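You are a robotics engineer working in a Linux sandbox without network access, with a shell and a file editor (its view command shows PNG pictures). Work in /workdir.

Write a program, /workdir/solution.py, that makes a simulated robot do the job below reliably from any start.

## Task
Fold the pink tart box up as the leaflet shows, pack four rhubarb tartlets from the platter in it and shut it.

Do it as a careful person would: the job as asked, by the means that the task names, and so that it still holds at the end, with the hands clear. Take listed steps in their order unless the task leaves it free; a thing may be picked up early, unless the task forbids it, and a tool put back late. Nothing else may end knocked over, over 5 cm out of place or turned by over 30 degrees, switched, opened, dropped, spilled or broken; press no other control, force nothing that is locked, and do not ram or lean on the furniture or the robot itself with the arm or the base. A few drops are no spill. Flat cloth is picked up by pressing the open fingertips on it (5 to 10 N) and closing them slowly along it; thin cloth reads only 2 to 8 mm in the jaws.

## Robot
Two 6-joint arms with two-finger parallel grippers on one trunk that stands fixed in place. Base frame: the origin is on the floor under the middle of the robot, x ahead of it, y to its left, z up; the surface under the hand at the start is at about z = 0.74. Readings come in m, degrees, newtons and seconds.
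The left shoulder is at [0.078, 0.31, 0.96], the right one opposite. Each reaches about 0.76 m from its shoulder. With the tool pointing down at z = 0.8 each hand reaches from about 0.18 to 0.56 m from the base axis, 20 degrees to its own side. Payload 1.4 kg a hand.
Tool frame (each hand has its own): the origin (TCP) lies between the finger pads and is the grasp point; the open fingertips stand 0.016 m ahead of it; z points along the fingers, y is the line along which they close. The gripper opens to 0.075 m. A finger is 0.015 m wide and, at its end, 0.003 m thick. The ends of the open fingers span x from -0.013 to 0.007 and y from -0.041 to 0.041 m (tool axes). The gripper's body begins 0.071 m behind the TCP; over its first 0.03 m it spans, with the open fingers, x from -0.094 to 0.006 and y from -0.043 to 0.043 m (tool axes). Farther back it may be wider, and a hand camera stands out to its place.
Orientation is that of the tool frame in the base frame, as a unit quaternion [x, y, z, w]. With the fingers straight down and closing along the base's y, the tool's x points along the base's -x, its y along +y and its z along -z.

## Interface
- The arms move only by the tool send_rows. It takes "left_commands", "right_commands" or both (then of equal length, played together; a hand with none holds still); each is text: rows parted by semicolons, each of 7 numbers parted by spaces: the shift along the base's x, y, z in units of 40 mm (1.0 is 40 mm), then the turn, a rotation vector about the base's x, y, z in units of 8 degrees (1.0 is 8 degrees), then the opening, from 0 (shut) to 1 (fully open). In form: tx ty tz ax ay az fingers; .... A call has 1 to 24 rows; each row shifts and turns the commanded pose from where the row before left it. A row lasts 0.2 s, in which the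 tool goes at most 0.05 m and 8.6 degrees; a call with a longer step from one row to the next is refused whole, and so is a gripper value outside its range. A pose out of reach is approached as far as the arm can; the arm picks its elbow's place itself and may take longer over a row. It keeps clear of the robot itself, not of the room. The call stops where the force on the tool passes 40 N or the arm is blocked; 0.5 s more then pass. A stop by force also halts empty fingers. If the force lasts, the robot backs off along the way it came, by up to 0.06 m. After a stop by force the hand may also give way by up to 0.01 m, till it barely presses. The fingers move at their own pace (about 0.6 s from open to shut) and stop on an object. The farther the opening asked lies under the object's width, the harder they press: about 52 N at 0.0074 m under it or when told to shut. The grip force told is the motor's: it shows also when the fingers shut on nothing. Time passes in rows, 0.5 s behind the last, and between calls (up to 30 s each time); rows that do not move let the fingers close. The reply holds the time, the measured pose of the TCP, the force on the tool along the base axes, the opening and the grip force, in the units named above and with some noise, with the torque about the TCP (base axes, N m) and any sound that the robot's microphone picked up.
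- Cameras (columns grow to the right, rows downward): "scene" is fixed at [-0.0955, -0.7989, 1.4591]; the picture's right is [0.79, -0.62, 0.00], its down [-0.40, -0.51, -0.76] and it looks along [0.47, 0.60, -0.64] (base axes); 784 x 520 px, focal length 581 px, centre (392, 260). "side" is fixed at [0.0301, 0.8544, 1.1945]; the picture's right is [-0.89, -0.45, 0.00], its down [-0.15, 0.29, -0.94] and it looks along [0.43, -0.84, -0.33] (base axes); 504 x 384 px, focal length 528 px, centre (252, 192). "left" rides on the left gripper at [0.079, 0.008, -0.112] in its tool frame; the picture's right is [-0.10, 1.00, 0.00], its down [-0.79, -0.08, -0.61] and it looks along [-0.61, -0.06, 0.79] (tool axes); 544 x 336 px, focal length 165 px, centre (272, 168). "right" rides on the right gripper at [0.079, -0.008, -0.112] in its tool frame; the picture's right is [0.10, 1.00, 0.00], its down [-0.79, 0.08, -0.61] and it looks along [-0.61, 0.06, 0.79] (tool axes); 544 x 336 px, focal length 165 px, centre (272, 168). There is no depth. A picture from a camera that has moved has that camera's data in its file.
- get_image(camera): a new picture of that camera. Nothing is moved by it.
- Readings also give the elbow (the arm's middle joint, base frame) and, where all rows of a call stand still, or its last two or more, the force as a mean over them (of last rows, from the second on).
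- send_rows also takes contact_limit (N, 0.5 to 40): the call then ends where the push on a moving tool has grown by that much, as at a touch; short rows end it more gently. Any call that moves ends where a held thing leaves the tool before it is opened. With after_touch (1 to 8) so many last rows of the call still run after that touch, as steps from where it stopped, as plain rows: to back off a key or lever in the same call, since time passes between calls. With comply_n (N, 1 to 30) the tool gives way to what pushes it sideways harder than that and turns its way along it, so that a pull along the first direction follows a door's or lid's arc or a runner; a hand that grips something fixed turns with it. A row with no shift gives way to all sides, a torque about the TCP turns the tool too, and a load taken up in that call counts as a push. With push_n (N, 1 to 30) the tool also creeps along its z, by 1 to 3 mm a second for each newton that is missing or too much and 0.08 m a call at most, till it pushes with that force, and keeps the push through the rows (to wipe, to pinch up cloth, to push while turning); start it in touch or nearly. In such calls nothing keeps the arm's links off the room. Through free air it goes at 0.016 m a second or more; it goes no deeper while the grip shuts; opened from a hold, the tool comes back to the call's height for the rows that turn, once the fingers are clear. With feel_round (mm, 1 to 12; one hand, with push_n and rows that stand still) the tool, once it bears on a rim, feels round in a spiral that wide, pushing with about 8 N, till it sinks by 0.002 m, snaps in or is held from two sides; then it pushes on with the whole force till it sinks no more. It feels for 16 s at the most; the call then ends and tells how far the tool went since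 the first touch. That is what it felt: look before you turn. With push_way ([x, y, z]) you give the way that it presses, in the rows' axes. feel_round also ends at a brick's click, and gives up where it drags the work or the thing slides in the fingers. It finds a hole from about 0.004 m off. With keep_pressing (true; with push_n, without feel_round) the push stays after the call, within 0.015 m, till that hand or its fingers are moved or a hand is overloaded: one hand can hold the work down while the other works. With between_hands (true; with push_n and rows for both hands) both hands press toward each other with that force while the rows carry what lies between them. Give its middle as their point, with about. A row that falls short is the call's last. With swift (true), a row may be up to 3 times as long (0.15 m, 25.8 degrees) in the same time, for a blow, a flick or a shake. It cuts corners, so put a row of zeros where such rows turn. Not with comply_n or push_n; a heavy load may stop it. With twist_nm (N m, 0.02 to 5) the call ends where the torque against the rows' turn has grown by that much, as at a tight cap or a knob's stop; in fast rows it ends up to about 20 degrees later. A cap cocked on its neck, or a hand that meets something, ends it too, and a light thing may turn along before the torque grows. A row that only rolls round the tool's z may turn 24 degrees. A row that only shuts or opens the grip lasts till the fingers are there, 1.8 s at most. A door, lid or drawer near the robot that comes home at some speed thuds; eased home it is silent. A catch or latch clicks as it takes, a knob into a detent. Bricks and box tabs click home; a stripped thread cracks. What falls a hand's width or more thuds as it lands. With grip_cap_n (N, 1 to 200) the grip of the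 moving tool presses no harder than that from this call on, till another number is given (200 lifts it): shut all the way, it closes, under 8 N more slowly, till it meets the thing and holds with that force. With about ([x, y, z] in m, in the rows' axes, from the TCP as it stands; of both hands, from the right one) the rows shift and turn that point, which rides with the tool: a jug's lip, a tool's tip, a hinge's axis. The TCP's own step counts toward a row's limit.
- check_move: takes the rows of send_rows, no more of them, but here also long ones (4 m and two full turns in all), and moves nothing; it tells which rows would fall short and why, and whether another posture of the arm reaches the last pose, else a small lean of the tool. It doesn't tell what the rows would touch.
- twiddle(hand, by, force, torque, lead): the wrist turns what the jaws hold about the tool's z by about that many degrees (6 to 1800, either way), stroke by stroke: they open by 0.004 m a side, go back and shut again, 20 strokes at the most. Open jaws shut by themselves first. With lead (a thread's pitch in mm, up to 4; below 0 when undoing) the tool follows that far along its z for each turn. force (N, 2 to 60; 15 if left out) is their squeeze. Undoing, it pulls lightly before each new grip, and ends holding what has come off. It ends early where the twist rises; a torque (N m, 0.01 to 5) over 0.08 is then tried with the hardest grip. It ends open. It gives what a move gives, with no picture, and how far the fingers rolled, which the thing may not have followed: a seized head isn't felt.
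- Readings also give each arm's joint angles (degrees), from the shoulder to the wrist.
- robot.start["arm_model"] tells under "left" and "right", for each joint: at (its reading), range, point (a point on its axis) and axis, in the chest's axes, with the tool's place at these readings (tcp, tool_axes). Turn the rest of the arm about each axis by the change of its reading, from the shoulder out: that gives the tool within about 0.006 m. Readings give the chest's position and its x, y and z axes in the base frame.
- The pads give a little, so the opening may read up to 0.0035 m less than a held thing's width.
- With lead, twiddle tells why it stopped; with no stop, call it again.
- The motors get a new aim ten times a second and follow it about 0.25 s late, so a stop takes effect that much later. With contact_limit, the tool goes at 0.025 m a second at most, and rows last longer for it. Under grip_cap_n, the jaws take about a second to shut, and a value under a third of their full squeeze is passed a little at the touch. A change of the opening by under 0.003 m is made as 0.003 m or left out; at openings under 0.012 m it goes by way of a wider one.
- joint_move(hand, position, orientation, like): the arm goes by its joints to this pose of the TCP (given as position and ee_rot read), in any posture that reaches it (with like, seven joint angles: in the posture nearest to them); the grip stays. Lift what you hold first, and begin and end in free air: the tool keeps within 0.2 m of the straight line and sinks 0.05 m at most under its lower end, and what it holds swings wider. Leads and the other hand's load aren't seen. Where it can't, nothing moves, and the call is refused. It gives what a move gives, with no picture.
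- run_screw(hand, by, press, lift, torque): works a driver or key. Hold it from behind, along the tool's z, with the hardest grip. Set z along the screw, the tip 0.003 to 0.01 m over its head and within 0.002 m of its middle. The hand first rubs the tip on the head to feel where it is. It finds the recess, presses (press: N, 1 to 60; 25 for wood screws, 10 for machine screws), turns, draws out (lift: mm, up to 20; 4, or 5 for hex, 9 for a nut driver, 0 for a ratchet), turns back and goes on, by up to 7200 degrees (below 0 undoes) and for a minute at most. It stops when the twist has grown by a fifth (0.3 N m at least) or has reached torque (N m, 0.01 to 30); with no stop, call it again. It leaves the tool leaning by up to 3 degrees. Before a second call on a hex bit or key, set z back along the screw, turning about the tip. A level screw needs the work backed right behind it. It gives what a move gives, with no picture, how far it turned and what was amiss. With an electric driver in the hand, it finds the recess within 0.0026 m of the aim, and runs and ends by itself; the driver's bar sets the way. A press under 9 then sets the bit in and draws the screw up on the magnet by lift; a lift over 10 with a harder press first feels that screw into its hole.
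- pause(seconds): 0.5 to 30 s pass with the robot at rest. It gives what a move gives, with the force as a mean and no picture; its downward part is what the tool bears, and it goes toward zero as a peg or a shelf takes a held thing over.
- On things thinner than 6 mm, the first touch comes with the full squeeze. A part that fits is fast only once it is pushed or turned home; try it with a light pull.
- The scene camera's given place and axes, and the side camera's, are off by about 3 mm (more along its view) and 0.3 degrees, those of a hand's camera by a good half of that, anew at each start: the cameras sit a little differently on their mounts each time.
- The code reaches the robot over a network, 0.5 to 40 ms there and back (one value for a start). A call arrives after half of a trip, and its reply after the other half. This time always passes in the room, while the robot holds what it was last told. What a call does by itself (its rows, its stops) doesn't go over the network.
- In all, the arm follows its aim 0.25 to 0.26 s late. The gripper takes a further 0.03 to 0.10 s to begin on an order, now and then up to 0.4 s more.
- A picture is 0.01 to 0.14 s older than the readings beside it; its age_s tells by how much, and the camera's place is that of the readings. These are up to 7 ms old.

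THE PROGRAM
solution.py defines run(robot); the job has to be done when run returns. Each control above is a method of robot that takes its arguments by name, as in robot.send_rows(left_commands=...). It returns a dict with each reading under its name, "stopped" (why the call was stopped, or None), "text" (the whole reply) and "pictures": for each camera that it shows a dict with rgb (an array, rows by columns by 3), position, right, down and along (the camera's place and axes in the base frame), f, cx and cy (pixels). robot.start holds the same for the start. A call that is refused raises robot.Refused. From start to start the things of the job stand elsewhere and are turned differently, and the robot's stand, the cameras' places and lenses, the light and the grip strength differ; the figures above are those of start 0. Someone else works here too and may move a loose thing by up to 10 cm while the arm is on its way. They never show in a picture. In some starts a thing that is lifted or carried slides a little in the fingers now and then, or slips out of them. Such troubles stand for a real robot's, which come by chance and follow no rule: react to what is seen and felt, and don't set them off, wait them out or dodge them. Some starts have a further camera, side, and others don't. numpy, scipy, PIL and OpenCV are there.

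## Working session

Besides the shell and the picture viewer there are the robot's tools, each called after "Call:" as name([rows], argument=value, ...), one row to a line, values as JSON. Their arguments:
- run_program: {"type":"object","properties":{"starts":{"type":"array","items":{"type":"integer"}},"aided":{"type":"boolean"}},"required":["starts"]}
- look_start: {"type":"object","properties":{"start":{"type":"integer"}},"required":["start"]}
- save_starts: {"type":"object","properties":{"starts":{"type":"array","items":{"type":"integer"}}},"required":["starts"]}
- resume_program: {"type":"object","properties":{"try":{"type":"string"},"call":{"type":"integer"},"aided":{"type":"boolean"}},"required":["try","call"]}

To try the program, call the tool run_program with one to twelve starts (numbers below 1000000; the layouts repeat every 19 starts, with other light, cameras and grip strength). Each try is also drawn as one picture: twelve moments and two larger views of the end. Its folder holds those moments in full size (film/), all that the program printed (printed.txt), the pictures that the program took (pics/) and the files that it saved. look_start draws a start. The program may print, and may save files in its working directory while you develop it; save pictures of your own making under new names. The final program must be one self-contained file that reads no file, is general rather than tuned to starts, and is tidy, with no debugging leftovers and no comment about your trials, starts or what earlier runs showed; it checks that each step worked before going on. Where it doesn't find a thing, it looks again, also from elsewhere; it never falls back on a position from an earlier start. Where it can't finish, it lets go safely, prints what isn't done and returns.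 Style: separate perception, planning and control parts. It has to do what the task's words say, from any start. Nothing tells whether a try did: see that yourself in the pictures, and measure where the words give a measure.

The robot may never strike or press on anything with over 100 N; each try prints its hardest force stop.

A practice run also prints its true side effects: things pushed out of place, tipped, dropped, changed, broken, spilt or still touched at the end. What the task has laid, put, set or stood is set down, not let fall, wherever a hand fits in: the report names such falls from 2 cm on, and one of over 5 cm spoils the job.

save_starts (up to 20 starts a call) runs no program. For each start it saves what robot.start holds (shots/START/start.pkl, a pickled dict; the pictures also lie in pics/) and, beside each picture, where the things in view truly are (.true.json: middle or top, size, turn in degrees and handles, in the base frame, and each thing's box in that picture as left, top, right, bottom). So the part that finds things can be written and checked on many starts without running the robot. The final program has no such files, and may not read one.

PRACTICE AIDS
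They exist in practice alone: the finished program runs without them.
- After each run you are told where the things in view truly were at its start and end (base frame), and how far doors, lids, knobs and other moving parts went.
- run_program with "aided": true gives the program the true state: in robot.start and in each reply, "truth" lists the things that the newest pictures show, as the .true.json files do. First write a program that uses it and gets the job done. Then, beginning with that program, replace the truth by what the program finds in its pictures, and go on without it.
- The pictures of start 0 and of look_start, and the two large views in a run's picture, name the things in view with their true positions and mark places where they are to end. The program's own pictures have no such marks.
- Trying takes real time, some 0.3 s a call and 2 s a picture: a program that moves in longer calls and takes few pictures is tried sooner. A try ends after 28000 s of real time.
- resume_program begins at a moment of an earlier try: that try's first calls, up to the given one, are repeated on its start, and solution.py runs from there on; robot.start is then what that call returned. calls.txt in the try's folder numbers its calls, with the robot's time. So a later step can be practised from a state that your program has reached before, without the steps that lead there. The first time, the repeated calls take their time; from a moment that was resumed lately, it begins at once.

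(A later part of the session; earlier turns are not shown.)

```bash
cd /workdir && cat src/f_control.py src/g_job.py
```

```text
# =====================================================================================
# Control
# =====================================================================================

ROW_TIME = 0.2
WRIST_DELAY = np.array([0, 0, 0, 0.1, 0.1, 0.1])


class Hand:
    """One arm: its readings, its aim, and how far friction keeps each joint from its aim."""

    def __init__(self, side, tracker, reply):
        self.side, self.tracker, self.model = side, tracker, tracker.arms[side]
        self.motors, self.direction = None, np.zeros(6)
        self.read(reply)
        self.aim = self.motors.copy()
        self.lead = np.zeros(6)
        self.friction = np.radians([[0.27, 1.45, 0.95, 1.0, 0.95, 0.8]] * 2)
        self.opening = self.width
        self.goal = self.q
        self.holding = None
        self.extra = np.zeros(6)

    def read(self, reply):
        side = self.side
        motors = np.radians(reply[f"{side}_joint angles"])[Arm.JOINTS]
        tool, jac = self.model.jacobian(motors)
        rest = np.array(reply[f"{side}_position"]) - tool[:3, 3]
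        motors += jac[:3].T @ np.linalg.solve(jac[:3] @ jac[:3].T + 0.04 * np.eye(3), rest)
        if self.motors is not None:
            change = motors - self.motors
            change[np.abs(change) < np.radians(0.12)] = 0
            self.direction = np.clip(self.direction + change / np.radians(0.2), -1, 1)
            self.tracker.arm_moved(side, change)
        self.motors = motors
        self.width = reply[f"{side}_gripper_width"]
        self.force = np.array(reply[f"{side}_ft_force"])

    @property
    def arm(self):
        return self.tracker.arm(self.side)

    @property
    def q(self):
        return self.motors + self.tracker.joint_error(self.side, self.motors, self.direction)

    @property
    def pose(self):
        return self.arm.forward(self.q)

    @property
    def target(self):
        return self.arm.forward(self.goal)

    def aims(self, path, pushes=None):
        """Motor aims that make the arm follow true joint angles and push with given forces."""
        result, before = [], self.goal
        for k, q in enumerate(path):
            change, before = q - before, q
            moving = np.abs(change) > np.radians(0.04)
            self.lead = np.where(moving, np.sign(change), self.lead)
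            push = np.zeros(3) if pushes is None else pushes[k]
            lead, load = self.lead * (length(push) < 8), self.arm.strain(q, push)
            drag = np.where(lead > 0, self.friction[0], self.friction[1]) * lead
            ahead = (path[k + 1] - q) / ROW_TIME * WRIST_DELAY if k + 1 < len(path) else 0
            result.append(q - self.tracker.joint_error(self.side, q, lead) + drag + load + ahead)
        self.goal = path[-1]
        return result

    def learn_friction(self):
        """After a free move, the distance of each joint from its aim is its friction."""
        lag = (self.aim - self.motors) * self.lead
        for j in np.flatnonzero(self.lead * self.direction > 0.5):
            row = 0 if self.lead[j] > 0 else 1
            self.friction[row, j] += 0.4 * (np.clip(lag[j], -0.003, 0.045) - self.friction[row, j])

    def rows(self, aims, openings):
        rows = []
        for aim, opening in zip(aims, openings):
            step = difference(self.model.forward(self.aim), self.model.forward(aim))
            values = [*step[:3] / 0.04, *np.degrees(step[3:]) / 8, min(1, opening / FULL_OPEN)]
            rows.append(" ".join(f"{v:.5f}" for v in values))
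            self.aim, self.opening = aim, opening
        return ";".join(rows)


class Rig:
    """Both arms and the cameras."""

    def __init__(self, robot):
        self.robot = robot
        start = robot.start
        chest = pose(np.array(start["chest axes"]).T, np.round(start["chest position"], 3))
        self.tracker = Tracker({s: Arm(start["arm_model"][s], chest) for s in SIDES})
        self.hands = {side: Hand(side, self.tracker, start) for side in SIDES}
        self.reply = start

    def picture(self, name, data=None):
        data = data or self.robot.get_image(camera=name)["pictures"][name]
        picture = Picture(data)
        picture.name = name
        picture.joints = {s: (h.motors.copy(), h.direction.copy()) for s, h in self.hands.items()}
        picture.widths = {s: h.width for s, h in self.hands.items()}
        return picture

    def send(self, hand, aims, opening=None, tries=3, **options):
        """Send motor aims, one a row; long steps are split. False if the arm was stopped."""
        openings = np.broadcast_to(hand.opening if opening is None else opening, len(aims))
        steps, before = [], hand.aim
        for aim, width in zip(aims, openings):
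            aim = np.clip(aim, hand.model.low + 0.005, hand.model.high - 0.005)
            step = difference(hand.model.forward(before), hand.model.forward(aim))
            count = 1 + int(max(np.linalg.norm(step[:3]) / 0.048, np.linalg.norm(step[3:]) / 0.145))
            steps += [(before + (aim - before) * (i + 1) / count, width) for i in range(count)]
            before = aim
        for first in range(0, len(steps), 24):
            rows = hand.rows(*zip(*steps[first:first + 24]))
            self.reply = self.robot.send_rows(**{f"{hand.side}_commands": rows}, **options)
            for each in self.hands.values():
                each.read(self.reply)
            stop = self.reply["stopped"] or ""
            if stop or "out of reach" in self.reply["text"]:
                hand.aim, hand.goal = hand.motors.copy(), hand.q
                row = re.search(r"row (\d+)", stop)
                if "held thing" in stop and row and tries > 1:
                    return self.send(hand, *zip(*steps[first + int(row[1]) - 1:]), tries - 1, **options)
                return False
        return True

    def follow(self, hand, path, opening=None, pushes=None, rest=0, firmly=False, **options):
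        if not firmly:
            hand.extra = np.zeros(6)
        aims = [aim + hand.extra for aim in hand.aims(path, pushes)]
        openings = list(np.broadcast_to(hand.opening if opening is None else opening, len(aims)))
        done = self.send(hand, aims + aims[-1:] * rest, openings + openings[-1:] * rest, **options)
        hand.goal = path[-1] if done else hand.q
        return done

    def settle(self, hand, goal, tolerance=0.0018, tries=4):
        """Work the fingertips in free air up to a pose; the sticky big joints move least."""
        for _ in range(tries):
            hand.learn_friction()
            tool, jac = hand.arm.jacobian(hand.q)
            error = apply(goal, TIP * Z) - apply(tool, TIP * Z)
            if np.linalg.norm(error) < tolerance:
                break
            hand.goal = hand.q
            if np.linalg.norm(error) > 0.007:
                target = hand.arm.solve(goal)[0]
            else:
                ease = np.array([0.3, 0, 0.6, 1, 1, 0])
                step = ease * (jac[:3].T @ np.linalg.solve(
                    jac[:3] * ease @ jac[:3].T + 3e-4 * np.eye(3), error))
                target = hand.q + step * (np.abs(step) > np.radians(0.08))
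            self.nudge(hand, target - hand.q)
        hand.goal = hand.q

    def nudge(self, hand, change):
        lead = np.where(change != 0, np.sign(change), hand.lead)
        fresh = hand.motors + change + np.where(lead > 0, *hand.friction) * lead
        self.send(hand, [np.where(change != 0, fresh, hand.aim)] * 2)
        hand.lead = lead

    def glide(self, hand, tools, opening=None, push=None, step=0.01, degrees=6.0, **options):
        """Straight lines through poses, with one opening and push for all or one for each."""
        tools = np.reshape(tools, (-1, 4, 4))
        pushes = np.broadcast_to(0.0 if push is None else push, (len(tools), 3))
        legs = [line(a, b, step, degrees) for a, b in zip([hand.target, *tools], tools)]
        counts = [len(leg) for leg in legs]
        path, margin = hand.arm.solve(np.concatenate(legs))
        if margin.min() < -12:
            raise Stuck(f"the {hand.side} hand does not reach")
        path = np.clip(path, hand.arm.low, hand.arm.high)
        if np.ndim(opening):
            before = [hand.opening, *opening]
            opening = np.concatenate([np.linspace(a, b, n + 1)[1:] * (b > 0)
                                      for a, b, n in zip(before, opening, counts)])
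        return self.follow(hand, path, opening, np.repeat(pushes, counts, 0), **options)

    def insist(self, hand, tool, opening=None, push=None, most=14, tolerance=0.004, tries=2):
        """Reach a pose against a springy load by aiming beyond it, with `most` newtons."""
        for _ in range(tries):
            if not self.glide(hand, tool, opening, push, firmly=True):
                return False
            hand.extra = hand.extra + hand.goal - hand.q
            jacobian = hand.arm.jacobian(hand.q)[1]
            force = np.linalg.lstsq(jacobian[:3].T, hand.extra * Arm.STIFFNESS, rcond=None)[0]
            hand.extra *= min(1, most / (length(force) + 1e-9))
            if length(apply(hand.pose, TIP * Z) - apply(tool, TIP * Z)) < tolerance:
                return True
        return False

    def grip(self, hand, opening, rows=2, **options):
        return self.send(hand, [hand.aim] * rows, opening, **options)

    def wait(self, seconds):
        self.reply = self.robot.pause(seconds=seconds)
        for hand in self.hands.values():
            hand.read(self.reply)

    def other(self, hand):
        return self.hands[SIDES[1 - SIDES.index(hand.side)]]


SET_TIME = 3.5  # seconds that a crease takes to set


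class Job:
    """The steps of the job, each checked by sight or touch."""

    def __init__(self, rig, table):
        self.rig, self.tracker, self.table = rig, rig.tracker, table
        self.planner = Planner(self.tracker, table)

    def travel(self, hand, tool, opening=None):
        other = self.rig.other(hand)
        end, margin = hand.arm.solve(tool)
        if margin < -2:
            raise Stuck(f"the {hand.side} hand does not reach")
        width = max(hand.width, opening or 0)
        stops = self.planner.route(hand.side, hand.goal, end, width, self.planner.standing(other))
        path = [q for a, b in zip([hand.goal, *stops], stops) for q in joint_path(hand.arm, a, b)]
        if not self.rig.follow(hand, path, opening):
            raise Stuck(f"the {hand.side} arm was stopped")

    def park(self, hand):
        outward = np.sign(hand.model.points[0, 1]) * 25
        spot = hand.model.points[0] + 0.24 * heading(outward) + 0.06 * Z
        if length(hand.pose[:3, 3] - spot) > 0.03:
            self.travel(hand, pose(turn_deg(Z, outward) @ DOWN, spot))

    def begin(self, stroke, opening=FULL_OPEN):
        """Bring a hand to the first pose of its stroke, with the other arm out of the way."""
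        hand = self.rig.hands[stroke.side]
        other = self.rig.other(hand)
        balls = other.arm.balls(other.q, other.width)
        if not other.holding and gap(balls, self.planner.sweep(stroke, self.tracker.box)[0]) < 0.08:
            self.park(other)
        self.travel(hand, self.tracker.box @ stroke.tools[0], opening)
        return hand

    def press(self, hand, tool, force, sideways=0, tolerance=0.0025):
        """Set the fingertips down at a pose and lean on them. Returns the push that it takes."""
        rig = self.rig
        rig.glide(hand, shifted(tool, 0.008 * Z), step=0.015)
        rig.settle(hand, shifted(tool, 0.007 * Z), tolerance)
        rig.glide(hand, shifted(tool, -0.003 * Z), step=0.006, grip_cap_n=200)
        rig.glide(hand, [hand.pose] * 3, push=[-0.45 * force * Z, -0.8 * force * Z, sideways - force * Z])

    def carried(self, hand, grip):
        """The box has gone along with a hand that had the pose `grip` in the box frame."""
        rotation = hand.pose[:3, :3] @ grip[:3, :3].T
        rotation = turn(Z * np.arctan2(rotation[1, 0] - rotation[0, 1], rotation[0, 0] + rotation[1, 1]))
        self.box_at(pose(rotation, apply(hand.pose, TIP * Z) - rotation @ apply(grip, TIP * Z)))

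    def box_at(self, box, shift=0.005):
        self.tracker.expect_box([*box[:2, 3], np.arctan2(box[1, 0], box[0, 0])], shift)

    def let_off(self, hand):
        """Ease a push before lifting, so that the hand does not spring."""
        here = hand.pose
        self.rig.glide(hand, here, push=-3 * Z, rest=1)
        self.rig.glide(hand, [shifted(here, 0.006 * Z), shifted(here, 0.075 * Z)], step=0.02)

    def pinch_up(self, hand, stroke, tilt):
        """Lift a panel off the table: squeeze it from rim to hinge and tilt the hand."""
        rig, panel, box = self.rig, stroke.panel, self.tracker.box
        outward, width = box[:3, :3] @ panel.outward, panel.depth + 0.003
        self.press(hand, box @ outer_pose(stroke, -2.2, FULL_OPEN, panel.depth + 0.008), PINCH_PUSH, -3 * outward)
        self.note('down', hand)
        widths = np.arange(width - 0.0025, FULL_OPEN - 0.003, 0.0031)[::-1]
        rig.send(hand, [hand.aim] * len(widths), widths)
        self.note('shut', hand)
        tip = apply(inverse(box) @ hand.pose, fingertip(stroke.rotation, hand.width, panel.outward))
        box = shifted(box, ((tip - panel.pivot) @ panel.outward - panel.depth) * outward)
        rig.glide(hand, [box @ pinch_pose(stroke, t, width, 0.003) for t in np.arange(0, tilt + 1, 3)],
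                  push=-PINCH_PUSH * Z - 3 * outward)
        self.note('tilted', hand)
        rig.glide(hand, box @ pinch_pose(stroke, tilt, width + 0.01, 0), width + 0.01, -4 * Z, rest=1)
        self.box_at(box)

    def clasp(self, hand, stroke, rest, degrees, force=4):
        """Shut the jaws on a slanting panel, which stands it up."""
        rig, panel, box = self.rig, stroke.panel, self.tracker.box
        bite = min(BITE, panel.depth * np.sin(np.radians(rest)) - CARD)
        first = box @ clasp_pose(stroke, rest, bite)[0]
        rig.glide(hand, [shifted(hand.target, 0.008 * Z), shifted(first, 0.008 * Z), first], FULL_OPEN,
                  np.outer([0, 0, bite < BITE], -3 * Z), degrees=8)
        slants = np.linspace(1 / np.tan(np.radians(rest)), 1 / np.tan(np.radians(degrees)), 7)
        tools, widths = zip(*[clasp_pose(stroke, np.degrees(np.arctan2(1, s)), bite) for s in slants])
        rig.glide(hand, box @ np.array(tools), np.where(np.array(widths) > 0.011, np.array(widths) - 0.004, 0), -force * Z, step=0.02, rest=1)
        self.note('clasped', hand)
        self.carried(hand, tools[-1])
        return tools, widths

    def unclasp(self, hand, tools, widths):
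        self.rig.glide(hand, self.tracker.box @ np.array(tools[-2:-4:-1]), widths[-2:-4:-1], step=0.008)

    def carry(self, hand, goal):
        """Slide the box by a wall that a hand holds."""
        grip = inverse(self.tracker.box) @ hand.pose
        self.rig.glide(hand, [box @ grip for box in line(self.tracker.box, goal, 0.015, 4)], push=-2 * Z, step=0.04)
        self.carried(hand, grip)
        self.note('carried', hand)

    def bend(self, hand, stroke, start, end):
        """Turn a clasped panel about its hinge."""
        angles = np.linspace(start, end, 2 + int(abs(end - start) / 7))[1:]
        tools = [self.tracker.box @ face_pose(stroke, a) for a in angles]
        self.rig.glide(hand, tools, push=-4 * Z, degrees=8, rest=1)
        self.note('bent', hand)

    def let_go(self, hand, opening=0.03):
        self.rig.glide(hand, [hand.target] * 2 + [backed(hand.target, 0.07)], opening, step=0.02)

    def raise_panel(self, stroke):
        name, tilt = stroke.name, stroke.tilt
        hand = self.begin(stroke)
        self.look(hand.side)
        self.pinch_up(hand, stroke, tilt)
        self.unclasp(hand, *self.clasp(hand, stroke, 13, 70))
        self.rig.glide(hand, [hand.target] * 2 + [self.tracker.box @ stroke.tools[0]], FULL_OPEN, step=0.02)
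        self.tracker.expect_crease(name, 28)
        self.look(hand.side)

    def flatten(self, stroke):
        rig, name = self.rig, stroke.name
        hand = self.begin(stroke)
        self.look(hand.side)
        self.press(hand, self.tracker.box @ stroke.way[0], FLATTEN_PUSH)
        self.note('planted', hand)
        box = self.tracker.box
        box = shifted(box, apply(hand.pose, TIP * Z) - apply(box @ stroke.way[0], TIP * Z))
        for part in (slice(1, 6), slice(6, None), slice(-3, None, -2)):
            rig.glide(hand, box @ stroke.way[part], stroke.widths[part], -FLATTEN_PUSH * Z, degrees=8, rest=1)
            if part.start == 6:
                rig.wait(SET_TIME); self.note('ploughed', hand)
        self.let_off(hand)
        self.tracker.expect_crease(name, 90)
        self.look(hand.side); self.note('free', hand)

    def crease(self, stroke, degrees):
        name = stroke.name
        hand = self.begin(stroke)
        self.clasp(hand, stroke, slope_of(name, self.tracker.angles), 90, 2)
        if hand.width < 0.0008:
            raise Stuck("empty")
        back = max(78, rest_angle(degrees) + 4)
        self.bend(hand, stroke, 90, degrees)
        self.rig.wait(SET_TIME)
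        self.bend(hand, stroke, degrees, back)
        self.carried(hand, face_pose(stroke, back))
        self.let_go(hand)
        self.tracker.expect_crease(name, rest_angle(degrees))
        self.look(hand.side); self.note('free', hand)

    def roll_front(self, stroke):
        rig = self.rig
        hand = self.begin(stroke, 0.04)
        self.look(hand.side)
        box = self.tracker.box
        rig.glide(hand, box @ stroke.lift[1], step=0.015)
        rig.grip(hand, 0.0, grip_cap_n=200)
        for tool in box @ stroke.lift[2:-2]:
            rig.insist(hand, tool)
            self.note('lift', hand)
        rig.wait(SET_TIME)
        rig.glide(hand, box @ stroke.lift[-2], rest=1)
        rig.glide(hand, box @ stroke.lift[[-2, -2, -1]], 0.03, step=0.02)
        self.look(hand.side); self.note('free', hand)
        self.stroke = stroke; ck(self, 'lifted')
        self.roll_in(hand, stroke)

    def roll_in(self, hand, stroke):
        rig, box = self.rig, self.tracker.box
        rig.glide(hand, box @ stroke.shove[:2], FULL_OPEN, step=0.02, degrees=8)
        rig.settle(hand, box @ stroke.shove[1], 0.003)
        for tool in box @ stroke.shove[2:]:
            rig.insist(hand, tool)
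            snap(rig, hand.side); self.note('shove', hand)
        for tool, width in zip(box @ stroke.roll, stroke.widths):
            rig.insist(hand, tool, [width], most=8)
            snap(rig, hand.side); self.note('roll', hand)
        rig.grip(hand, 0.0, grip_cap_n=200)
        snap(rig, hand.side); self.note('shut', hand); ck(self, 'shut')
        for tilt in (6, -6, 0):
            rig.glide(hand, box @ about(stroke.hinge, X, tilt) @ outer_pose(stroke, 0, 0.01, 0.0015, 0.022), push=-15 * Z, rest=1)
            snap(rig, hand.side); self.note('rock', hand)
        self.let_go(hand, 0.04)
        self.look(hand.side); self.note('free', hand)

    def move_box(self, goal):
        """Slide the box toward a pose by one of its side walls."""
        planner, box, angles = self.planner, self.tracker.box, self.tracker.angles
        way = np.array(line(box, goal, 0.02, 6))
        strokes = [s for name in ("near", "far") if angles[name] > 20 for s in hold_strokes(name, 86)]
        strokes = planner.ranked(clear_of_card(strokes, angles), box)
        reaches = [(np.minimum.accumulate(planner.rate(s, way)) > 0).sum() for s in strokes]
        if not any(reaches):
            raise Stuck("no hand can slide the box")
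        stroke, goal = strokes[np.argmax(reaches)], way[max(reaches) - 1]
        self.park(self.rig.other(self.rig.hands[stroke.side]))
        hand = self.begin(stroke)
        self.clasp(hand, stroke, min(angles[stroke.name], 80), 90, 2)
        self.carry(hand, goal)
        self.let_go(hand, 0.06)
        self.look(hand.side)

    def hold(self, stroke):
        """Steady the box: pin it on the table, or grip one of its panels."""
        force = np.max(stroke.push)
        hand = self.begin(stroke, 0.0 if force else 0.04)
        self.look(hand.side)
        tool = self.tracker.box @ stroke.tools[1]
        if force:
            self.press(hand, tool, force, tolerance=0.005)
        else:
            self.rig.glide(hand, tool, step=0.015)
            self.rig.grip(hand, 0.0, grip_cap_n=200)
        hand.holding = stroke
        self.note('held', hand)
        return hand

    def release(self):
        for hand in self.rig.hands.values():
            if hand.holding:
                if np.any(hand.holding.push):
                    self.let_off(hand)
                else:
                    self.let_go(hand)
                hand.holding = None
                self.look(hand.side)

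    def prepare(self, step, later=()):
        """Get the box to where a step can be done and have it steadied. Returns the stroke."""
        planner, tracker = self.planner, self.tracker
        for hand in self.rig.hands.values():
            if hand.holding and any(np.allclose(h.tools, hand.holding.tools, atol=0.1)
                                    for h in step.holders or []):
                strokes = [s for s in step.strokes if s.side != hand.side]
                for stroke in planner.ranked(strokes, tracker.box, planner.standing(hand)):
                    return stroke
        self.release()
        for _ in range(4):
            choice = planner.choose(step, tracker.box, 0.1)
            if choice:
                if choice[1]:
                    self.hold(choice[1])
                return choice[0]
            t0 = time.time(); goal = planner.best_place([step, *later]); print('goal', goal[:2, 3], round(np.degrees(np.arcsin(goal[1, 0]))), round(time.time() - t0), 's')
            self.move_box(goal)
        raise Stuck("the hands do not reach")

    def fold_ear(self, stroke):
        rig, name, ear = self.rig, stroke.name, PANELS[stroke.name]
        print(name, stroke.side, stroke.degrees, stroke.upright, round(stroke.cost, 2))
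        hand = self.begin(stroke, 0.04)
        self.look(hand.side)
        box, angles = self.tracker.box, self.tracker.angles
        grip = ear_pose(stroke, angles[name])
        slant = 0.036 * np.radians(stroke.upright - angles[ear.parent]) * PANELS[ear.parent].outward
        rig.glide(hand, box @ shifted(grip, slant), step=0.015)
        rig.glide(hand, [hand.target, box @ grip], 0.0, rest=2, grip_cap_n=200)
        self.note('gripped', hand)
        rest = rest_angle(stroke.degrees)
        for degrees in (np.arange(stroke.degrees, angles[name], -7.5)[::-1], np.arange(stroke.degrees, rest, -7.5)):
            rig.glide(hand, [box @ ear_pose(stroke, a) for a in degrees], degrees=8.2, rest=1)
            if degrees[-1] == stroke.degrees:
                rig.wait(SET_TIME)
                self.note('twisted', hand)
        self.let_go(hand)
        self.tracker.expect_crease(name, rest)
        self.look(hand.side); self.note('free', hand)
```

```bash
cd /workdir && cat exp/dev.py exp/e21.py fake.py mk.sh; cat src/d_vision*.py
```

```text
import pickle, time, os
np.set_printoptions(precision=4,suppress=True,linewidth=200)
TN={'right side':'near','left side':'far','front wall':'front','wall top':'top','inner wall':'inner','back wall':'back','lid':'lid','lid flap':'flap',
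    'right front ear':'near front ear','right back ear':'near back ear','left front ear':'far front ear','left back ear':'far back ear','right lid wing':'near wing','left lid wing':'far wing'}
SH={'near':'N','far':'F','front':'fr','top':'top','inner':'in','back':'bk','lid':'lid','flap':'flap','near front ear':'NF','near back ear':'NB','far front ear':'FF','far back ear':'FB','near wing':'NW','far wing':'FW'}
def truth_of(r):
    ang={}; box=None
    for t in r.get('truth') or []:
        if t['name'][14:] in TN and 'now' in t: ang[TN[t['name'][14:]]]=t['now']
        if t['name']=='pink tart box': box=[*t['centre'],(t['yaw']%360)-180,t['tilt']]
    return box,ang
def short(ang): return ' '.join(f'{SH[k]}={ang[k]:.0f}' for k in SH if k in ang and abs(ang[k])>0.6)
class Spy:
    def __init__(s,robot,n=0): s._r=robot; s.start=robot.start; s.Refused=robot.Refused; s.n=n; s.last=robot.start; s.t=0
    def __getattr__(s,k):
        f=getattr(s._r,k)
        def g(**kw):
            s.n+=1; r=f(**kw); s.last=r; s.t=r.get('time_s',s.t)
            for kk,v in r.items():
                if not kk.startswith(('left_','right_','chest','left joints','right joints')) and kk not in('text','time_s','truth','pictures','taken','stops so far') and not kk.startswith('stopped in') and v: print('   !',s.n,kk[:40],str(v)[:110])
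            return r
        return g
def checkpoint(rig,name,extra=None):
    r=rig.robot; rig.robot=None; rep=rig.reply; rig.reply=None
    pickle.dump((r.n,flat((rig,extra),{})),open(name+'.ck','wb')); rig.robot=r; rig.reply=rep
    print('CHECKPOINT',name,'call',r.n,'t',r.t)
def flat(o,seen):
    if isinstance(o,dict): return {k:flat(v,seen) for k,v in o.items()}
    if type(o) in (list,tuple): return type(o)(flat(v,seen) for v in o)
    if hasattr(o,'__dict__') and type(o).__name__ in globals():
        if id(o) in seen: return {'__ref':id(o)}
        seen[id(o)]=1
        return {'__cls':type(o).__name__,'__id':id(o),'d':flat(o.__dict__,seen)}
    return o
def unflat(o,seen):
    if isinstance(o,dict):
        if '__ref' in o: return seen[o['__ref']]
        if '__cls' in o:
            x=object.__new__(globals()[o['__cls']]); seen[o['__id']]=x; x.__dict__.update(unflat(o['d'],seen)); return x
        return {k:unflat(v,seen) for k,v in o.items()}
    if type(o) in (list,tuple): return type(o)(unflat(v,seen) for v in o)
    return o
def restore(robot,path):
    n,f=pickle.load(open(path,'rb')); rig,extra=unflat(f,{})
    if robot: rig.robot=Spy(robot,n); rig.reply=robot.start
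    return rig,extra
def snap(rig,name):
    p=rig.picture(name); d=rig.robot.last['pictures'][name]
    pickle.dump((name,d,p.joints,p.widths,truth_of(rig.robot.last),flat(rig.tracker,{})),open(f'p{rig.robot.n:04d}_{name}.pk','wb'))
    return p
def tipof(rig,h): return apply(inverse(rig.tracker.box)@h.pose,[0,0,TIP])*1e3
def tell(rig,tag,h=None):
    b,a=truth_of(rig.robot.last)
    print(rig.robot.n,tag,*(() if h is None else ('tip',tipof(rig,h).round(1),'F',h.force,'w',round(h.width*1e3,1))),b,short(a))
def tlook(rig,names,shift=0.003,reaches=(16,10,6,4,3,2)):
    ps=[]; tr=rig.tracker
    for n in names:
        ps.append(snap(rig,n))
        for k,v in truth_of(rig.robot.last)[1].items(): tr.expect_crease(k,v,0.5)
    tr.expect_box(shift=shift); f=tr.update(ps,reaches)
    print(rig.robot.n,'look',names,round(f,2),tr['place'][:2],np.degrees(tr['place'][2]).round(1),truth_of(rig.robot.last)[0],short(tr.angles))

class FakeTable:
    def distance(s,p):
        leaf=0.6+0.3*(p[...,2]-TABLE)-p[...,0]
        plat=np.hypot(np.maximum(length(p[...,:2]-(0.332,0.267))-0.12,0),np.maximum(p[...,2]-0.775,0))
        return np.minimum(leaf,plat)
    def support(s,p): return np.minimum(p[...,0]-0.2,p[...,1]+0.62)
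def start16(robot):
    rig=Rig(Spy(robot)); tr=rig.tracker
    tr.state,tr.covariance=pickle.load(open('/workdir/cal16.pkl','rb'))
    for h in rig.hands.values(): h.goal=h.q
    return Job(rig,FakeTable())
def _note(job,tag,h,*more):
    rig=job.rig; T=inverse(rig.tracker.box)@h.pose; b,a=truth_of(rig.robot.last)
    I=lambda v:','.join(str(round(x)) for x in v)
    old=job.__dict__.setdefault('seen',{}); ch={k:v for k,v in a.items() if abs(v-old.get(k,0))>1.5}; old.update(ch)
    db='' if not b else I(np.r_[apply(inverse(rig.tracker.box),np.array(b[:3])-(.003,0,0))[:2]*1e3,b[3]-np.degrees(rig.tracker['place'][2])])+(f' tilt{b[4]}' if b[4]>1 else '')
    print(rig.robot.n,tag,I(apply(T,(-.0035,0,TIP))*1e3),f"t{np.degrees(np.arcsin(T[2,1])):.1f} w{h.width*1e3:.1f} F{I(h.force)} g{rig.reply[h.side+'_grasp_force']:.0f} b{db}",*[f'{SH[k]}={v:.0f}' for k,v in ch.items()],*more)
Job.note=_note
def _look(job,*names):
    rig=job.rig; ps=[]; tr=rig.tracker
    for n in names:
        ps.append(snap(rig,n))
        for k,v in truth_of(rig.robot.last)[1].items(): tr.expect_crease(k,v,0.5)
    b=truth_of(rig.robot.last)[0]; old=tr['place'].copy()
    tr.expect_box([b[0]-.003,b[1],np.radians(b[3]-.5)] if b else None,0.003); f=tr.update(ps)
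    print(f'L{f:.1f}',end=' ')
Job.look=_look
def ck(job,name):
    job.planner.random=None; checkpoint(job.rig,name,job); job.planner.random=np.random.default_rng(0); print(short(job.tracker.angles))
def back(robot,path):
    rig,job=restore(robot,'/workdir/runs/'+path+'.ck'); job.planner.random=np.random.default_rng(0); return job
def fine(job,tag,h,name,stroke):
    rig=job.rig; P=PANELS[name]; b,a=truth_of(rig.robot.last)
    B=placed(b[0]-.003,b[1],np.radians(b[3]-.5)) if 0 else job.tracker.box
    T=inverse(B)@h.pose; u=lambda s:(lambda p:(round((p-P.pivot)@P.outward*1e3),round(p[2]*1e3,1)))(apply(T,fingertip(stroke.rotation,h.width,s*P.outward)))
    if tag=='0': job.b0=np.array(b[:3])
    print(tag,'in',*u(-1),'out',*u(1),'t',round(np.degrees(np.arcsin(T[:3,2]@P.outward)),1),'w',round(h.width*1e3,1),'F',round(h.force@B[:3,:3]@P.outward),round(h.force[2]),'g',rig.reply[h.side+'_grasp_force'],'box',b and round((b[:3]-job.b0)@B[:3,:3]@P.outward*1e3),'ang',a.get(name))
def run(robot):
    job=back(robot,'044_start16/inner'); A=lambda: job.tracker.angles
    job.flatten(job.prepare(flatten_step(A(),'flap',174)))
    E=['near back ear','far back ear','far front ear','near front ear']
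    for k,n in enumerate(E):
        job.fold_ear(job.prepare(ear_step(A(),n),(ear_step(A(),m) for m in E[k+1:])))
    job.release(); ck(job,'ears')
    job.roll_front(job.prepare(front_step(A()))); job.release(); ck(job,'rolled')
# dry run of solution.py on an ideal robot, to catch plain errors
import sys,pickle,numpy as np,os,time
os.makedirs('/tmp/fk',exist_ok=True); os.chdir('/tmp/fk')
G={}; exec(compile(open('/workdir/solution.py').read(),'/workdir/solution.py','exec'),G)
st=pickle.load(open(f'/workdir/shots/{sys.argv[1] if len(sys.argv)>1 else 16}/start.pkl','rb'))
def send(self,hand,aims,opening=None,**o):
    hand.aim=aims[-1]; hand.motors=aims[-1]-np.where(hand.lead>0,*hand.friction)*hand.lead
    if opening is not None: hand.opening=float(np.ravel(opening)[-1]); hand.width=max(hand.opening,.002)
    self.robot.n+=1; self.robot.t+=.2*len(aims)+.5
    return True
_a=G['Hand'].aims; G['Hand'].aims=lambda s,p,f=None:_a(s,p)
G['Rig'].send=send; G['Rig'].wait=lambda s,t:setattr(s.robot,'t',s.robot.t+t); G['Job'].look=lambda *a,**k:True
class Rb:
    start=st; Refused=Exception
    def get_image(s,camera): return {'pictures':st['pictures']}
    def pause(s,seconds): return st
t=time.time(); G['run'](Rb()); print('cpu',round(time.time()-t,1))
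#!/bin/sh
cd /workdir; cat src/*.py exp/dev.py exp/$1.py > solution.py; python3 -m py_compile solution.py
# =====================================================================================
# Perception
# =====================================================================================

TABLE = 0.74


class Picture:
    """An image with its pinhole camera; `frame` is the camera's pose in the base frame."""

    def __init__(self, data):
        self.rgb = np.asarray(data["rgb"])
        axes = np.array([data["right"], data["down"], data["along"]], float).T
        self.frame = pose(Rotation.from_matrix(axes).as_matrix(), data["position"])
        self.focal = data["f"]
        self.centre = np.array([data["cx"], data["cy"]], float)
        smooth = cv2.GaussianBlur(self.rgb.astype(np.float32), (0, 0), 0.7)
        red, green, blue = np.moveaxis(smooth, -1, 0)
        self.grey = smooth.mean(-1)
        self.magenta = 0.42 * red + 0.58 * blue - green
        self.pink = self.magenta / (self.grey + 25)

    def project(self, points, frame=None):
        local = apply(inverse(self.frame if frame is None else frame), points)
        return self.centre + self.focal * local[..., :2] / np.maximum(local[..., 2:], 1e-3)

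    def rays(self, pixels, frame=None):
        local = (np.asarray(pixels) - self.centre) / self.focal
        local = np.concatenate([local, np.ones_like(local[..., :1])], -1)
        return local @ (self.frame if frame is None else frame)[:3, :3].T

    def shows(self, pixels, border=2):
        height, width = self.grey.shape
        return ((pixels >= border) & (pixels <= (width - 1 - border, height - 1 - border))).all(-1)


def sample(image, pixels):
    pixels = np.asarray(pixels, np.float32)
    grid = pixels if pixels.ndim == 3 else pixels[None]
    values = cv2.remap(image, grid, None, cv2.INTER_LINEAR, borderMode=cv2.BORDER_REPLICATE)
    return values if pixels.ndim == 3 else values[0]


def cast(frames, origin, rays):
    """Index of the first panel on each ray (-1 for none) and its depth."""
    depth, hit = np.full(len(rays), np.inf), np.full(len(rays), -1)
    for index, name in enumerate(NAMES):
        start, way = apply(inverse(frames[name]), origin), rays @ frames[name][:3, :3]
        t = (np.sign(start[2]) * CARD / 2 - start[2]) / (way[:, 2] + 1e-12)
        found = (t > 0) & (t < depth) & (PANELS[name].outside_by(start + t[:, None] * way) < 0)
        depth[found], hit[found] = t[found], index
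    return hit, depth


def rim_samples(spacing=0.005):
    """Points along the outline of each panel with their outward normals (flat blank)."""
    result = {}
    for name, panel in PANELS.items():
        points, normals = [], []
        for corner, edge, normal in zip(panel.outline, panel.edges, panel.normals):
            count = max(1, int(np.linalg.norm(edge) / spacing))
            points += [corner + edge * (i + 0.5) / count for i in range(count)]
            normals += [normal] * count
        points, normals = np.array(points), np.array(normals)
        beyond = points + 0.0003 * normals
        crease = np.any([p.outside_by(beyond) < 0 for p in PANELS.values()], 0)
        result[name] = points, normals, crease
    return result


RIMS = rim_samples()
CARRIES = np.array([[crease in lineage(name) for crease in NAMES] for name in NAMES])


class Edges:
    """The edges of the box that a camera (pose in the box frame) should see."""

    def __init__(self, picture, camera, angles):
        self.picture, self.camera = picture, camera
        self.frames = panel_frames(angles)
        eye = camera[:3, 3]
        parts = []
        for index, name in enumerate(NAMES):
            frame = self.frames[name]
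            points, normals, crease = RIMS[name]
            face = np.sign(apply(inverse(frame), eye)[2])
            points = apply(frame, points + face * CARD / 2 * Z)
            parts.append((points, normals @ frame[:3, :3].T, np.cross(Z, normals) @ frame[:3, :3].T,
                          crease, np.full(len(points), index)))
        points, outward, along, crease, panel = map(np.concatenate, zip(*parts))
        pixels = picture.project(points, camera)
        across = unit((picture.project(points + 1e-4 * along, camera) - pixels)[:, ::-1] * (1, -1))
        spread = ((picture.project(points + 1e-3 * outward, camera) - pixels) * across).sum(1)
        across *= np.sign(spread)[:, None]
        depth = (points - eye) @ camera[:3, 2]
        inside, _ = cast(self.frames, eye, picture.rays(pixels - 1.5 * across, camera))
        close, close_depth = cast(self.frames, eye, picture.rays(pixels + 1.5 * across, camera))
        beyond, _ = cast(self.frames, eye, picture.rays(pixels + 5 * across, camera))
        seen = picture.shows(pixels, 4) & (depth > 0.03) & (inside == panel)
        seen &= close_depth > depth - 0.004
        self.points, self.pixels, self.across = points[seen], pixels[seen], across[seen]
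        self.panel, self.crease, self.outward = panel[seen], crease[seen], outward[seen]
        self.outline = ((close < 0) & (beyond < 0))[seen]

    def match(self, reach):
        """How many pixels outward each edge is seen, and whether it is seen at all."""
        steps = np.arange(-reach - 3, reach + 3.01, 0.5)
        line = self.pixels[:, None] + steps[:, None] * self.across[:, None]
        pink = sample(self.picture.pink, line)
        drop = pink[:, 4:-8] - pink[:, 8:-4]
        fits = (pink[:, :-12] > 0.1) & (pink[:, :-12] < 0.32) & (pink[:, 12:] < -0.02)
        fits &= self.picture.shows(line[:, 6:-6])
        score = drop * fits * (1 - 0.5 * (steps[6:-6] / reach) ** 2)
        best = np.clip(score.argmax(1), 1, drop.shape[1] - 2)
        rows = np.arange(len(best))
        a, b, c = (drop[rows, best + k] for k in (-1, 0, 1))
        fine = np.clip(0.5 * (a - c) / np.minimum(a - 2 * b + c, -1e-6), -1, 1)
        return steps[6:-6][best] + 0.5 * fine, (score[rows, best] > 0.04) & self.outline

    def slopes(self):
        """Pixels outward for a twist of the box (m, rad) and for each crease (rad)."""
        rotation = self.camera[:3, :3]
        local = (self.points - self.camera[:3, 3]) @ rotation
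        gradient = np.c_[self.across, -(self.across * local[:, :2]).sum(1) / local[:, 2]]
        gradient = (gradient * self.picture.focal / local[:, 2:]) @ rotation.T
        twist = np.c_[gradient, np.cross(self.points, gradient)]
        screws = []
        for name in NAMES:
            axis = self.frames[name][:3, :3] @ PANELS[name].axis
            screws.append(np.r_[np.cross(apply(self.frames[name], PANELS[name].pivot), axis), axis])
        return twist, twist @ np.array(screws).T * CARRIES[self.panel]


SIDES = ("left", "right")


def camera_mount(side):
    """Nominal pose of a hand camera in its tool frame."""
    s = 1 if side == "left" else -1
    axes = [[-0.0974 * s, 0.9953, 0], [-0.787, -0.077 * s, -0.6121], [-0.6092, -0.0597 * s, 0.7908]]
    return pose(Rotation.from_matrix(np.array(axes).T).as_matrix(), [0.079, 0.0077 * s, -0.112])


def twist_map(axes, centre):
    """Twists about the origin for shifts along, and turns about, `axes` at `centre`."""
    return np.block([[axes, np.cross(centre, axes.T).T], [np.zeros((3, 3)), axes]])


class Tracker:
    """A Kalman filter over the box (place, creases) and the errors of arms and cameras."""
    PASSING = np.radians([0.1, 0.1, 0.1, 0.15, 0.15, 0.15])
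    RESTING = np.array([0.0003, 0.002, 0.002])

    def __init__(self, arms):
        self.arms = arms
        rad = np.radians
        blocks = {"place": (0, [0.1, 0.1, 0.5]), "rest": (0, self.RESTING),
                  "creases": (0, np.full(len(NAMES), 1e-3))}
        for side in SIDES:
            blocks[side, "foot"] = 0, [0.02, 0.006, 0.008, *rad([0.7, 0.9, 0.2])]
            blocks[side, "zero"] = 0, rad([0.5, 0.9, 0.9, 3.5, 1.5, 2.5])
            blocks[side, "play"] = -rad([0.17, 0.11, 0.05, 0.1, 0.09, 0.02]), rad([0.04] * 6)
            blocks[side, "sag"] = rad([0, 0.06, 0.04, 0.5, 0.7, 0]), rad([0.03] * 3 + [0.25] * 3)
            blocks[side, "passing"] = 0, self.PASSING
            blocks[side, "mount"] = 0, [0.0013] * 3 + [0.0025] * 3
        for camera in ("scene", "side"):
            blocks[camera, "mount"] = 0, [0.003, 0.003, 0.006] + [0.005] * 3
        self.at, mean, spread = {}, [], []
        for key, (value, sigma) in blocks.items():
            self.at[key] = np.arange(len(mean), len(mean) + len(sigma))
            mean += list(np.broadcast_to(value, len(sigma)))
            spread += list(sigma)
        self.state, self.covariance = np.array(mean, float), np.diag(np.square(spread))
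        for side in SIDES:
            self.bound_tool_error(side)

    def bound_tool_error(self, side):
        """Whatever the joints' errors, the tool is read to within a centimetre or so."""
        tool, slope = self.tool(side, np.radians([0, 25, 100, 55, 90, 0]), np.zeros(6))
        slope = (twist_map(np.eye(3), -tool[:3, 3]) @ slope)[:3]
        cross = self.covariance @ slope.T
        self.covariance -= cross @ np.linalg.solve(slope @ cross + 0.008 ** 2 * np.eye(3), cross.T)

    def __getitem__(self, key):
        return self.state[self.at[key]]

    @property
    def box(self):
        (x, y, yaw), (z, roll, pitch) = self["place"], self["rest"]
        return pose(turn([roll, pitch, 0]) @ turn(Z * yaw), [x, y, TABLE + CARD / 2 + z])

    @property
    def angles(self):
        return dict(zip(NAMES, np.degrees(self["creases"])))

    def reset(self, index, value, sigma):
        self.state[index] = value
        self.covariance[index, :] = self.covariance[:, index] = 0
        self.covariance[index, index] = np.square(sigma)

    def expect_box(self, place=None, shift=0.003):
        """The box may have moved by about `shift`, from where it was or from `place`."""
        index = self.at["place"]
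        if place is not None:
            self.state[index] = place
        self.covariance[index, index] += np.square([shift, shift, 8 * shift])
        self.reset(self.at["rest"], 0, self.RESTING)

    def expect_crease(self, name, degrees=None, sigma=10):
        degrees = self.angles[name] if degrees is None else degrees
        self.reset(self.at["creases"][NAMES.index(name)], np.radians(degrees), np.radians(sigma))

    def crease_sigma(self, name):
        index = self.at["creases"][NAMES.index(name)]
        return np.degrees(np.sqrt(self.covariance[index, index]))

    def arm_moved(self, side, change):
        """What a picture told about an arm's passing error fades as the arm moves."""
        index = self.at[side, "passing"]
        keep = np.exp(-np.abs(change).max() / np.radians(25))
        self.state[index] *= keep
        self.covariance[index, :] *= keep
        self.covariance[:, index] *= keep
        self.covariance[index, index] += (1 - keep ** 2) * self.PASSING ** 2

    def joint_error(self, side, q, direction):
        """True joint angles less the motors' readings."""
        return (self[side, "zero"] + self[side, "passing"] + self[side, "play"] * direction
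                + self[side, "sag"] * self.arms[side].weight_torques(q))

    def arm(self, side):
        """An arm as it truly stands."""
        foot, arm = self[side, "foot"], self.arms[side]
        centre = arm.points[0]
        motion = pose(turn(foot[3:]), centre + foot[:3]) @ pose(None, -centre)
        return arm.displaced(motion, self[side, "zero"])

    def tool(self, side, q, direction):
        """A tool's true pose for motor readings, and its twist for each entry of the state."""
        arm, slope = self.arm(side), np.zeros((6, len(self.state)))
        tool, jac = arm.jacobian(q + self.joint_error(side, q, direction))
        jac = twist_map(np.eye(3), tool[:3, 3]) @ jac
        slope[:, self.at[side, "foot"]] = twist_map(np.eye(3), arm.points[0])
        slope[:, self.at[side, "zero"]] = slope[:, self.at[side, "passing"]] = jac
        slope[:, self.at[side, "play"]] = jac * direction
        slope[:, self.at[side, "sag"]] = jac * arm.weight_torques(q)
        return tool, slope

    def camera(self, picture):
        """A picture's true camera pose, and its twist for each entry of the state."""
        name, frame, slope = picture.name, picture.frame, np.zeros((6, len(self.state)))
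        if name in SIDES:
            tool, slope = self.tool(name, *picture.joints[name])
            frame = tool @ camera_mount(name)
        mount = self[name, "mount"]
        frame = frame @ pose(turn(mount[3:]), mount[:3])
        slope[:, self.at[name, "mount"]] = twist_map(frame[:3, :3], frame[:3, 3])
        return frame, slope

    def view(self, picture):
        """The camera in the box frame, and the box's apparent twist for each entry."""
        frame, slope = self.camera(picture)
        box = self.box
        own = twist_map(np.eye(3), box[:3, 3])
        slope = -slope
        slope[:, self.at["place"]], slope[:, self.at["rest"]] = own[:, [0, 1, 5]], own[:, 2:5]
        back = inverse(box)
        return back @ frame, twist_map(back[:3, :3], back[:3, 3]) @ slope

    def update(self, pictures, reaches=(16, 10, 6, 4, 3, 2), start=None):
        """Fit the model's edges to the pictures. Returns the share of edges that fit."""
        prior, information = self.state.copy(), np.linalg.inv(self.covariance)
        if start is not None:
            self.state = start.copy()
        for reach in reaches:
            slopes, offsets, expected = [], [], 0
            for picture in pictures:
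                camera, slope = self.view(picture)
                edges = Edges(picture, camera, self.angles)
                if len(edges.pixels) == 0:
                    continue
                offset, found = edges.match(reach)
                twist, creases = edges.slopes()
                slope = twist @ slope
                slope[:, self.at["creases"]] = creases
                slopes.append(slope[found])
                offsets.append(offset[found])
                expected += edges.outline.sum()
            if not slopes:
                self.state = prior
                return 0.0
            slope, offset = np.vstack(slopes), np.concatenate(offsets)
            step = np.zeros(len(prior))
            for scale in (2, 3, 4, 4):
                weight = 1 / (1 + ((offset - slope @ step) * scale / reach) ** 2) / (0.7 * reach)
                normal = information + (slope.T * weight) @ slope
                step = np.linalg.solve(
                    normal, (slope.T * weight) @ offset + information @ (prior - self.state))
            self.state = self.state + step
        self.covariance = np.linalg.inv(normal)
        return (np.abs(offset - slope @ step) < 1).sum() / max(expected, 1)
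```

```bash
cd /workdir && sed -i 's/FLATTEN_PUSH/PIN_PUSH/g' src/g_job.py && ./mk.sh e21 && timeout 560 python3 fake.py 2>&1 | tail -50
```

```text
216 gripped 89,-129,23 t3.8 w2.0 F1,0,-1 g0 b
217 twisted 67,-61,24 t-3.2 w2.0 F1,0,-1 g0 b
219 free 56,-88,95 t-0.3 w30.0 F1,0,-1 g0 b
223 held -93,100,34 t9.1 w2.0 F0,0,0 g0 b
far front ear right 144 86 0.0
226 gripped 89,126,23 t-3.8 w2.0 F1,0,-1 g0 b
227 twisted 67,58,24 t3.1 w2.0 F1,0,-1 g0 b
229 free 56,85,95 t0.1 w30.0 F1,0,-1 g0 b
234 held 45,156,28 t-23.3 w2.0 F0,0,0 g0 b
near front ear right 144 86 0.2
237 gripped -88,115,21 t-3.9 w2.0 F1,0,-1 g0 b
238 twisted -71,63,23 t3.2 w2.0 F1,0,-1 g0 b
240 free -78,87,91 t-0.0 w30.0 F1,0,-1 g0 b
CHECKPOINT ears call 241 t 135.59999999999997
N=78 F=77 top=1 in=63 flap=90 NF=85 NB=85 FF=85 FB=85 NW=92 FW=90
245 held 0,-125,-4 t0.1 w2.0 F1,0,-1 g0 b
249 lift 10,146,42 t-5.7 w2.0 F0,0,0 g0 b
250 lift 12,137,55 t2.0 w2.0 F0,0,0 g0 b
251 lift 12,129,64 t4.0 w2.0 F0,0,0 g0 b
253 free -3,154,97 t-9.9 w30.0 F0,0,0 g0 b
CHECKPOINT lifted call 253 t 157.3
N=78 F=77 top=1 in=63 flap=90 NF=85 NB=85 FF=85 FB=85 NW=92 FW=90
256 shove 4,106,36 t-44.7 w75.0 F0,0,0 g0 b
258 shove 6,92,52 t-45.2 w75.0 F0,0,0 g0 b
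260 shove 5,81,62 t-48.2 w75.0 F0,0,0 g0 b
262 shove 5,73,63 t-51.8 w75.0 F0,0,0 g0 b
264 roll 5,77,56 t-49.1 w55.9 F0,0,0 g0 b
266 roll 5,73,49 t-33.2 w49.3 F0,0,0 g0 b
268 roll 5,75,40 t-18.8 w39.9 F0,0,0 g0 b
270 roll 5,79,32 t-8.5 w27.9 F0,0,0 g0 b
272 roll 5,86,28 t-5.8 w14.6 F0,0,0 g0 b
274 shut 5,86,28 t-5.8 w2.0 F0,0,0 g0 b
CHECKPOINT shut call 274 t 168.8
N=78 F=77 top=1 in=63 flap=90 NF=85 NB=85 FF=85 FB=85 NW=92 FW=90
Traceback (most recent call last):
  File "/workdir/fake.py", line 17, in <module>
    t=time.time(); G['run'](Rb()); print('cpu',round(time.time()-t,1))
                   ~~~~~~~~^^^^^^
  File "/workdir/solution.py", line 1618, in run
    job.roll_front(job.prepare(front_step(A()))); job.release(); ck(job,'rolled')
    ~~~~~~~~~~~~~~^^^^^^^^^^^^^^^^^^^^^^^^^^^^^^
  File "/workdir/solution.py", line 1408, in roll_front
    self.roll_in(hand, stroke)
    ~~~~~~~~~~~~^^^^^^^^^^^^^^
  File "/workdir/solution.py", line 1423, in roll_in
    rig.glide(hand, box @ about(stroke.hinge, X, tilt) @ outer_pose(stroke, 0, 0.01, 0.0015, 0.022), push=-15 * Z, rest=1)
    ~~~~~~~~~^^^^^^^^^^^^^^^^^^^^^^^^^^^^^^^^^^^^^^^^^^^^^^^^^^^^^^^^^^^^^^^^^^^^^^^^^^^^^^^^^^^^^^^^^^^^^^^^^^^^^^^^^^^^^
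  File "/workdir/solution.py", line 1208, in glide
    raise Stuck(f"the {hand.side} hand does not reach")
Stuck: the left hand does not reach
```

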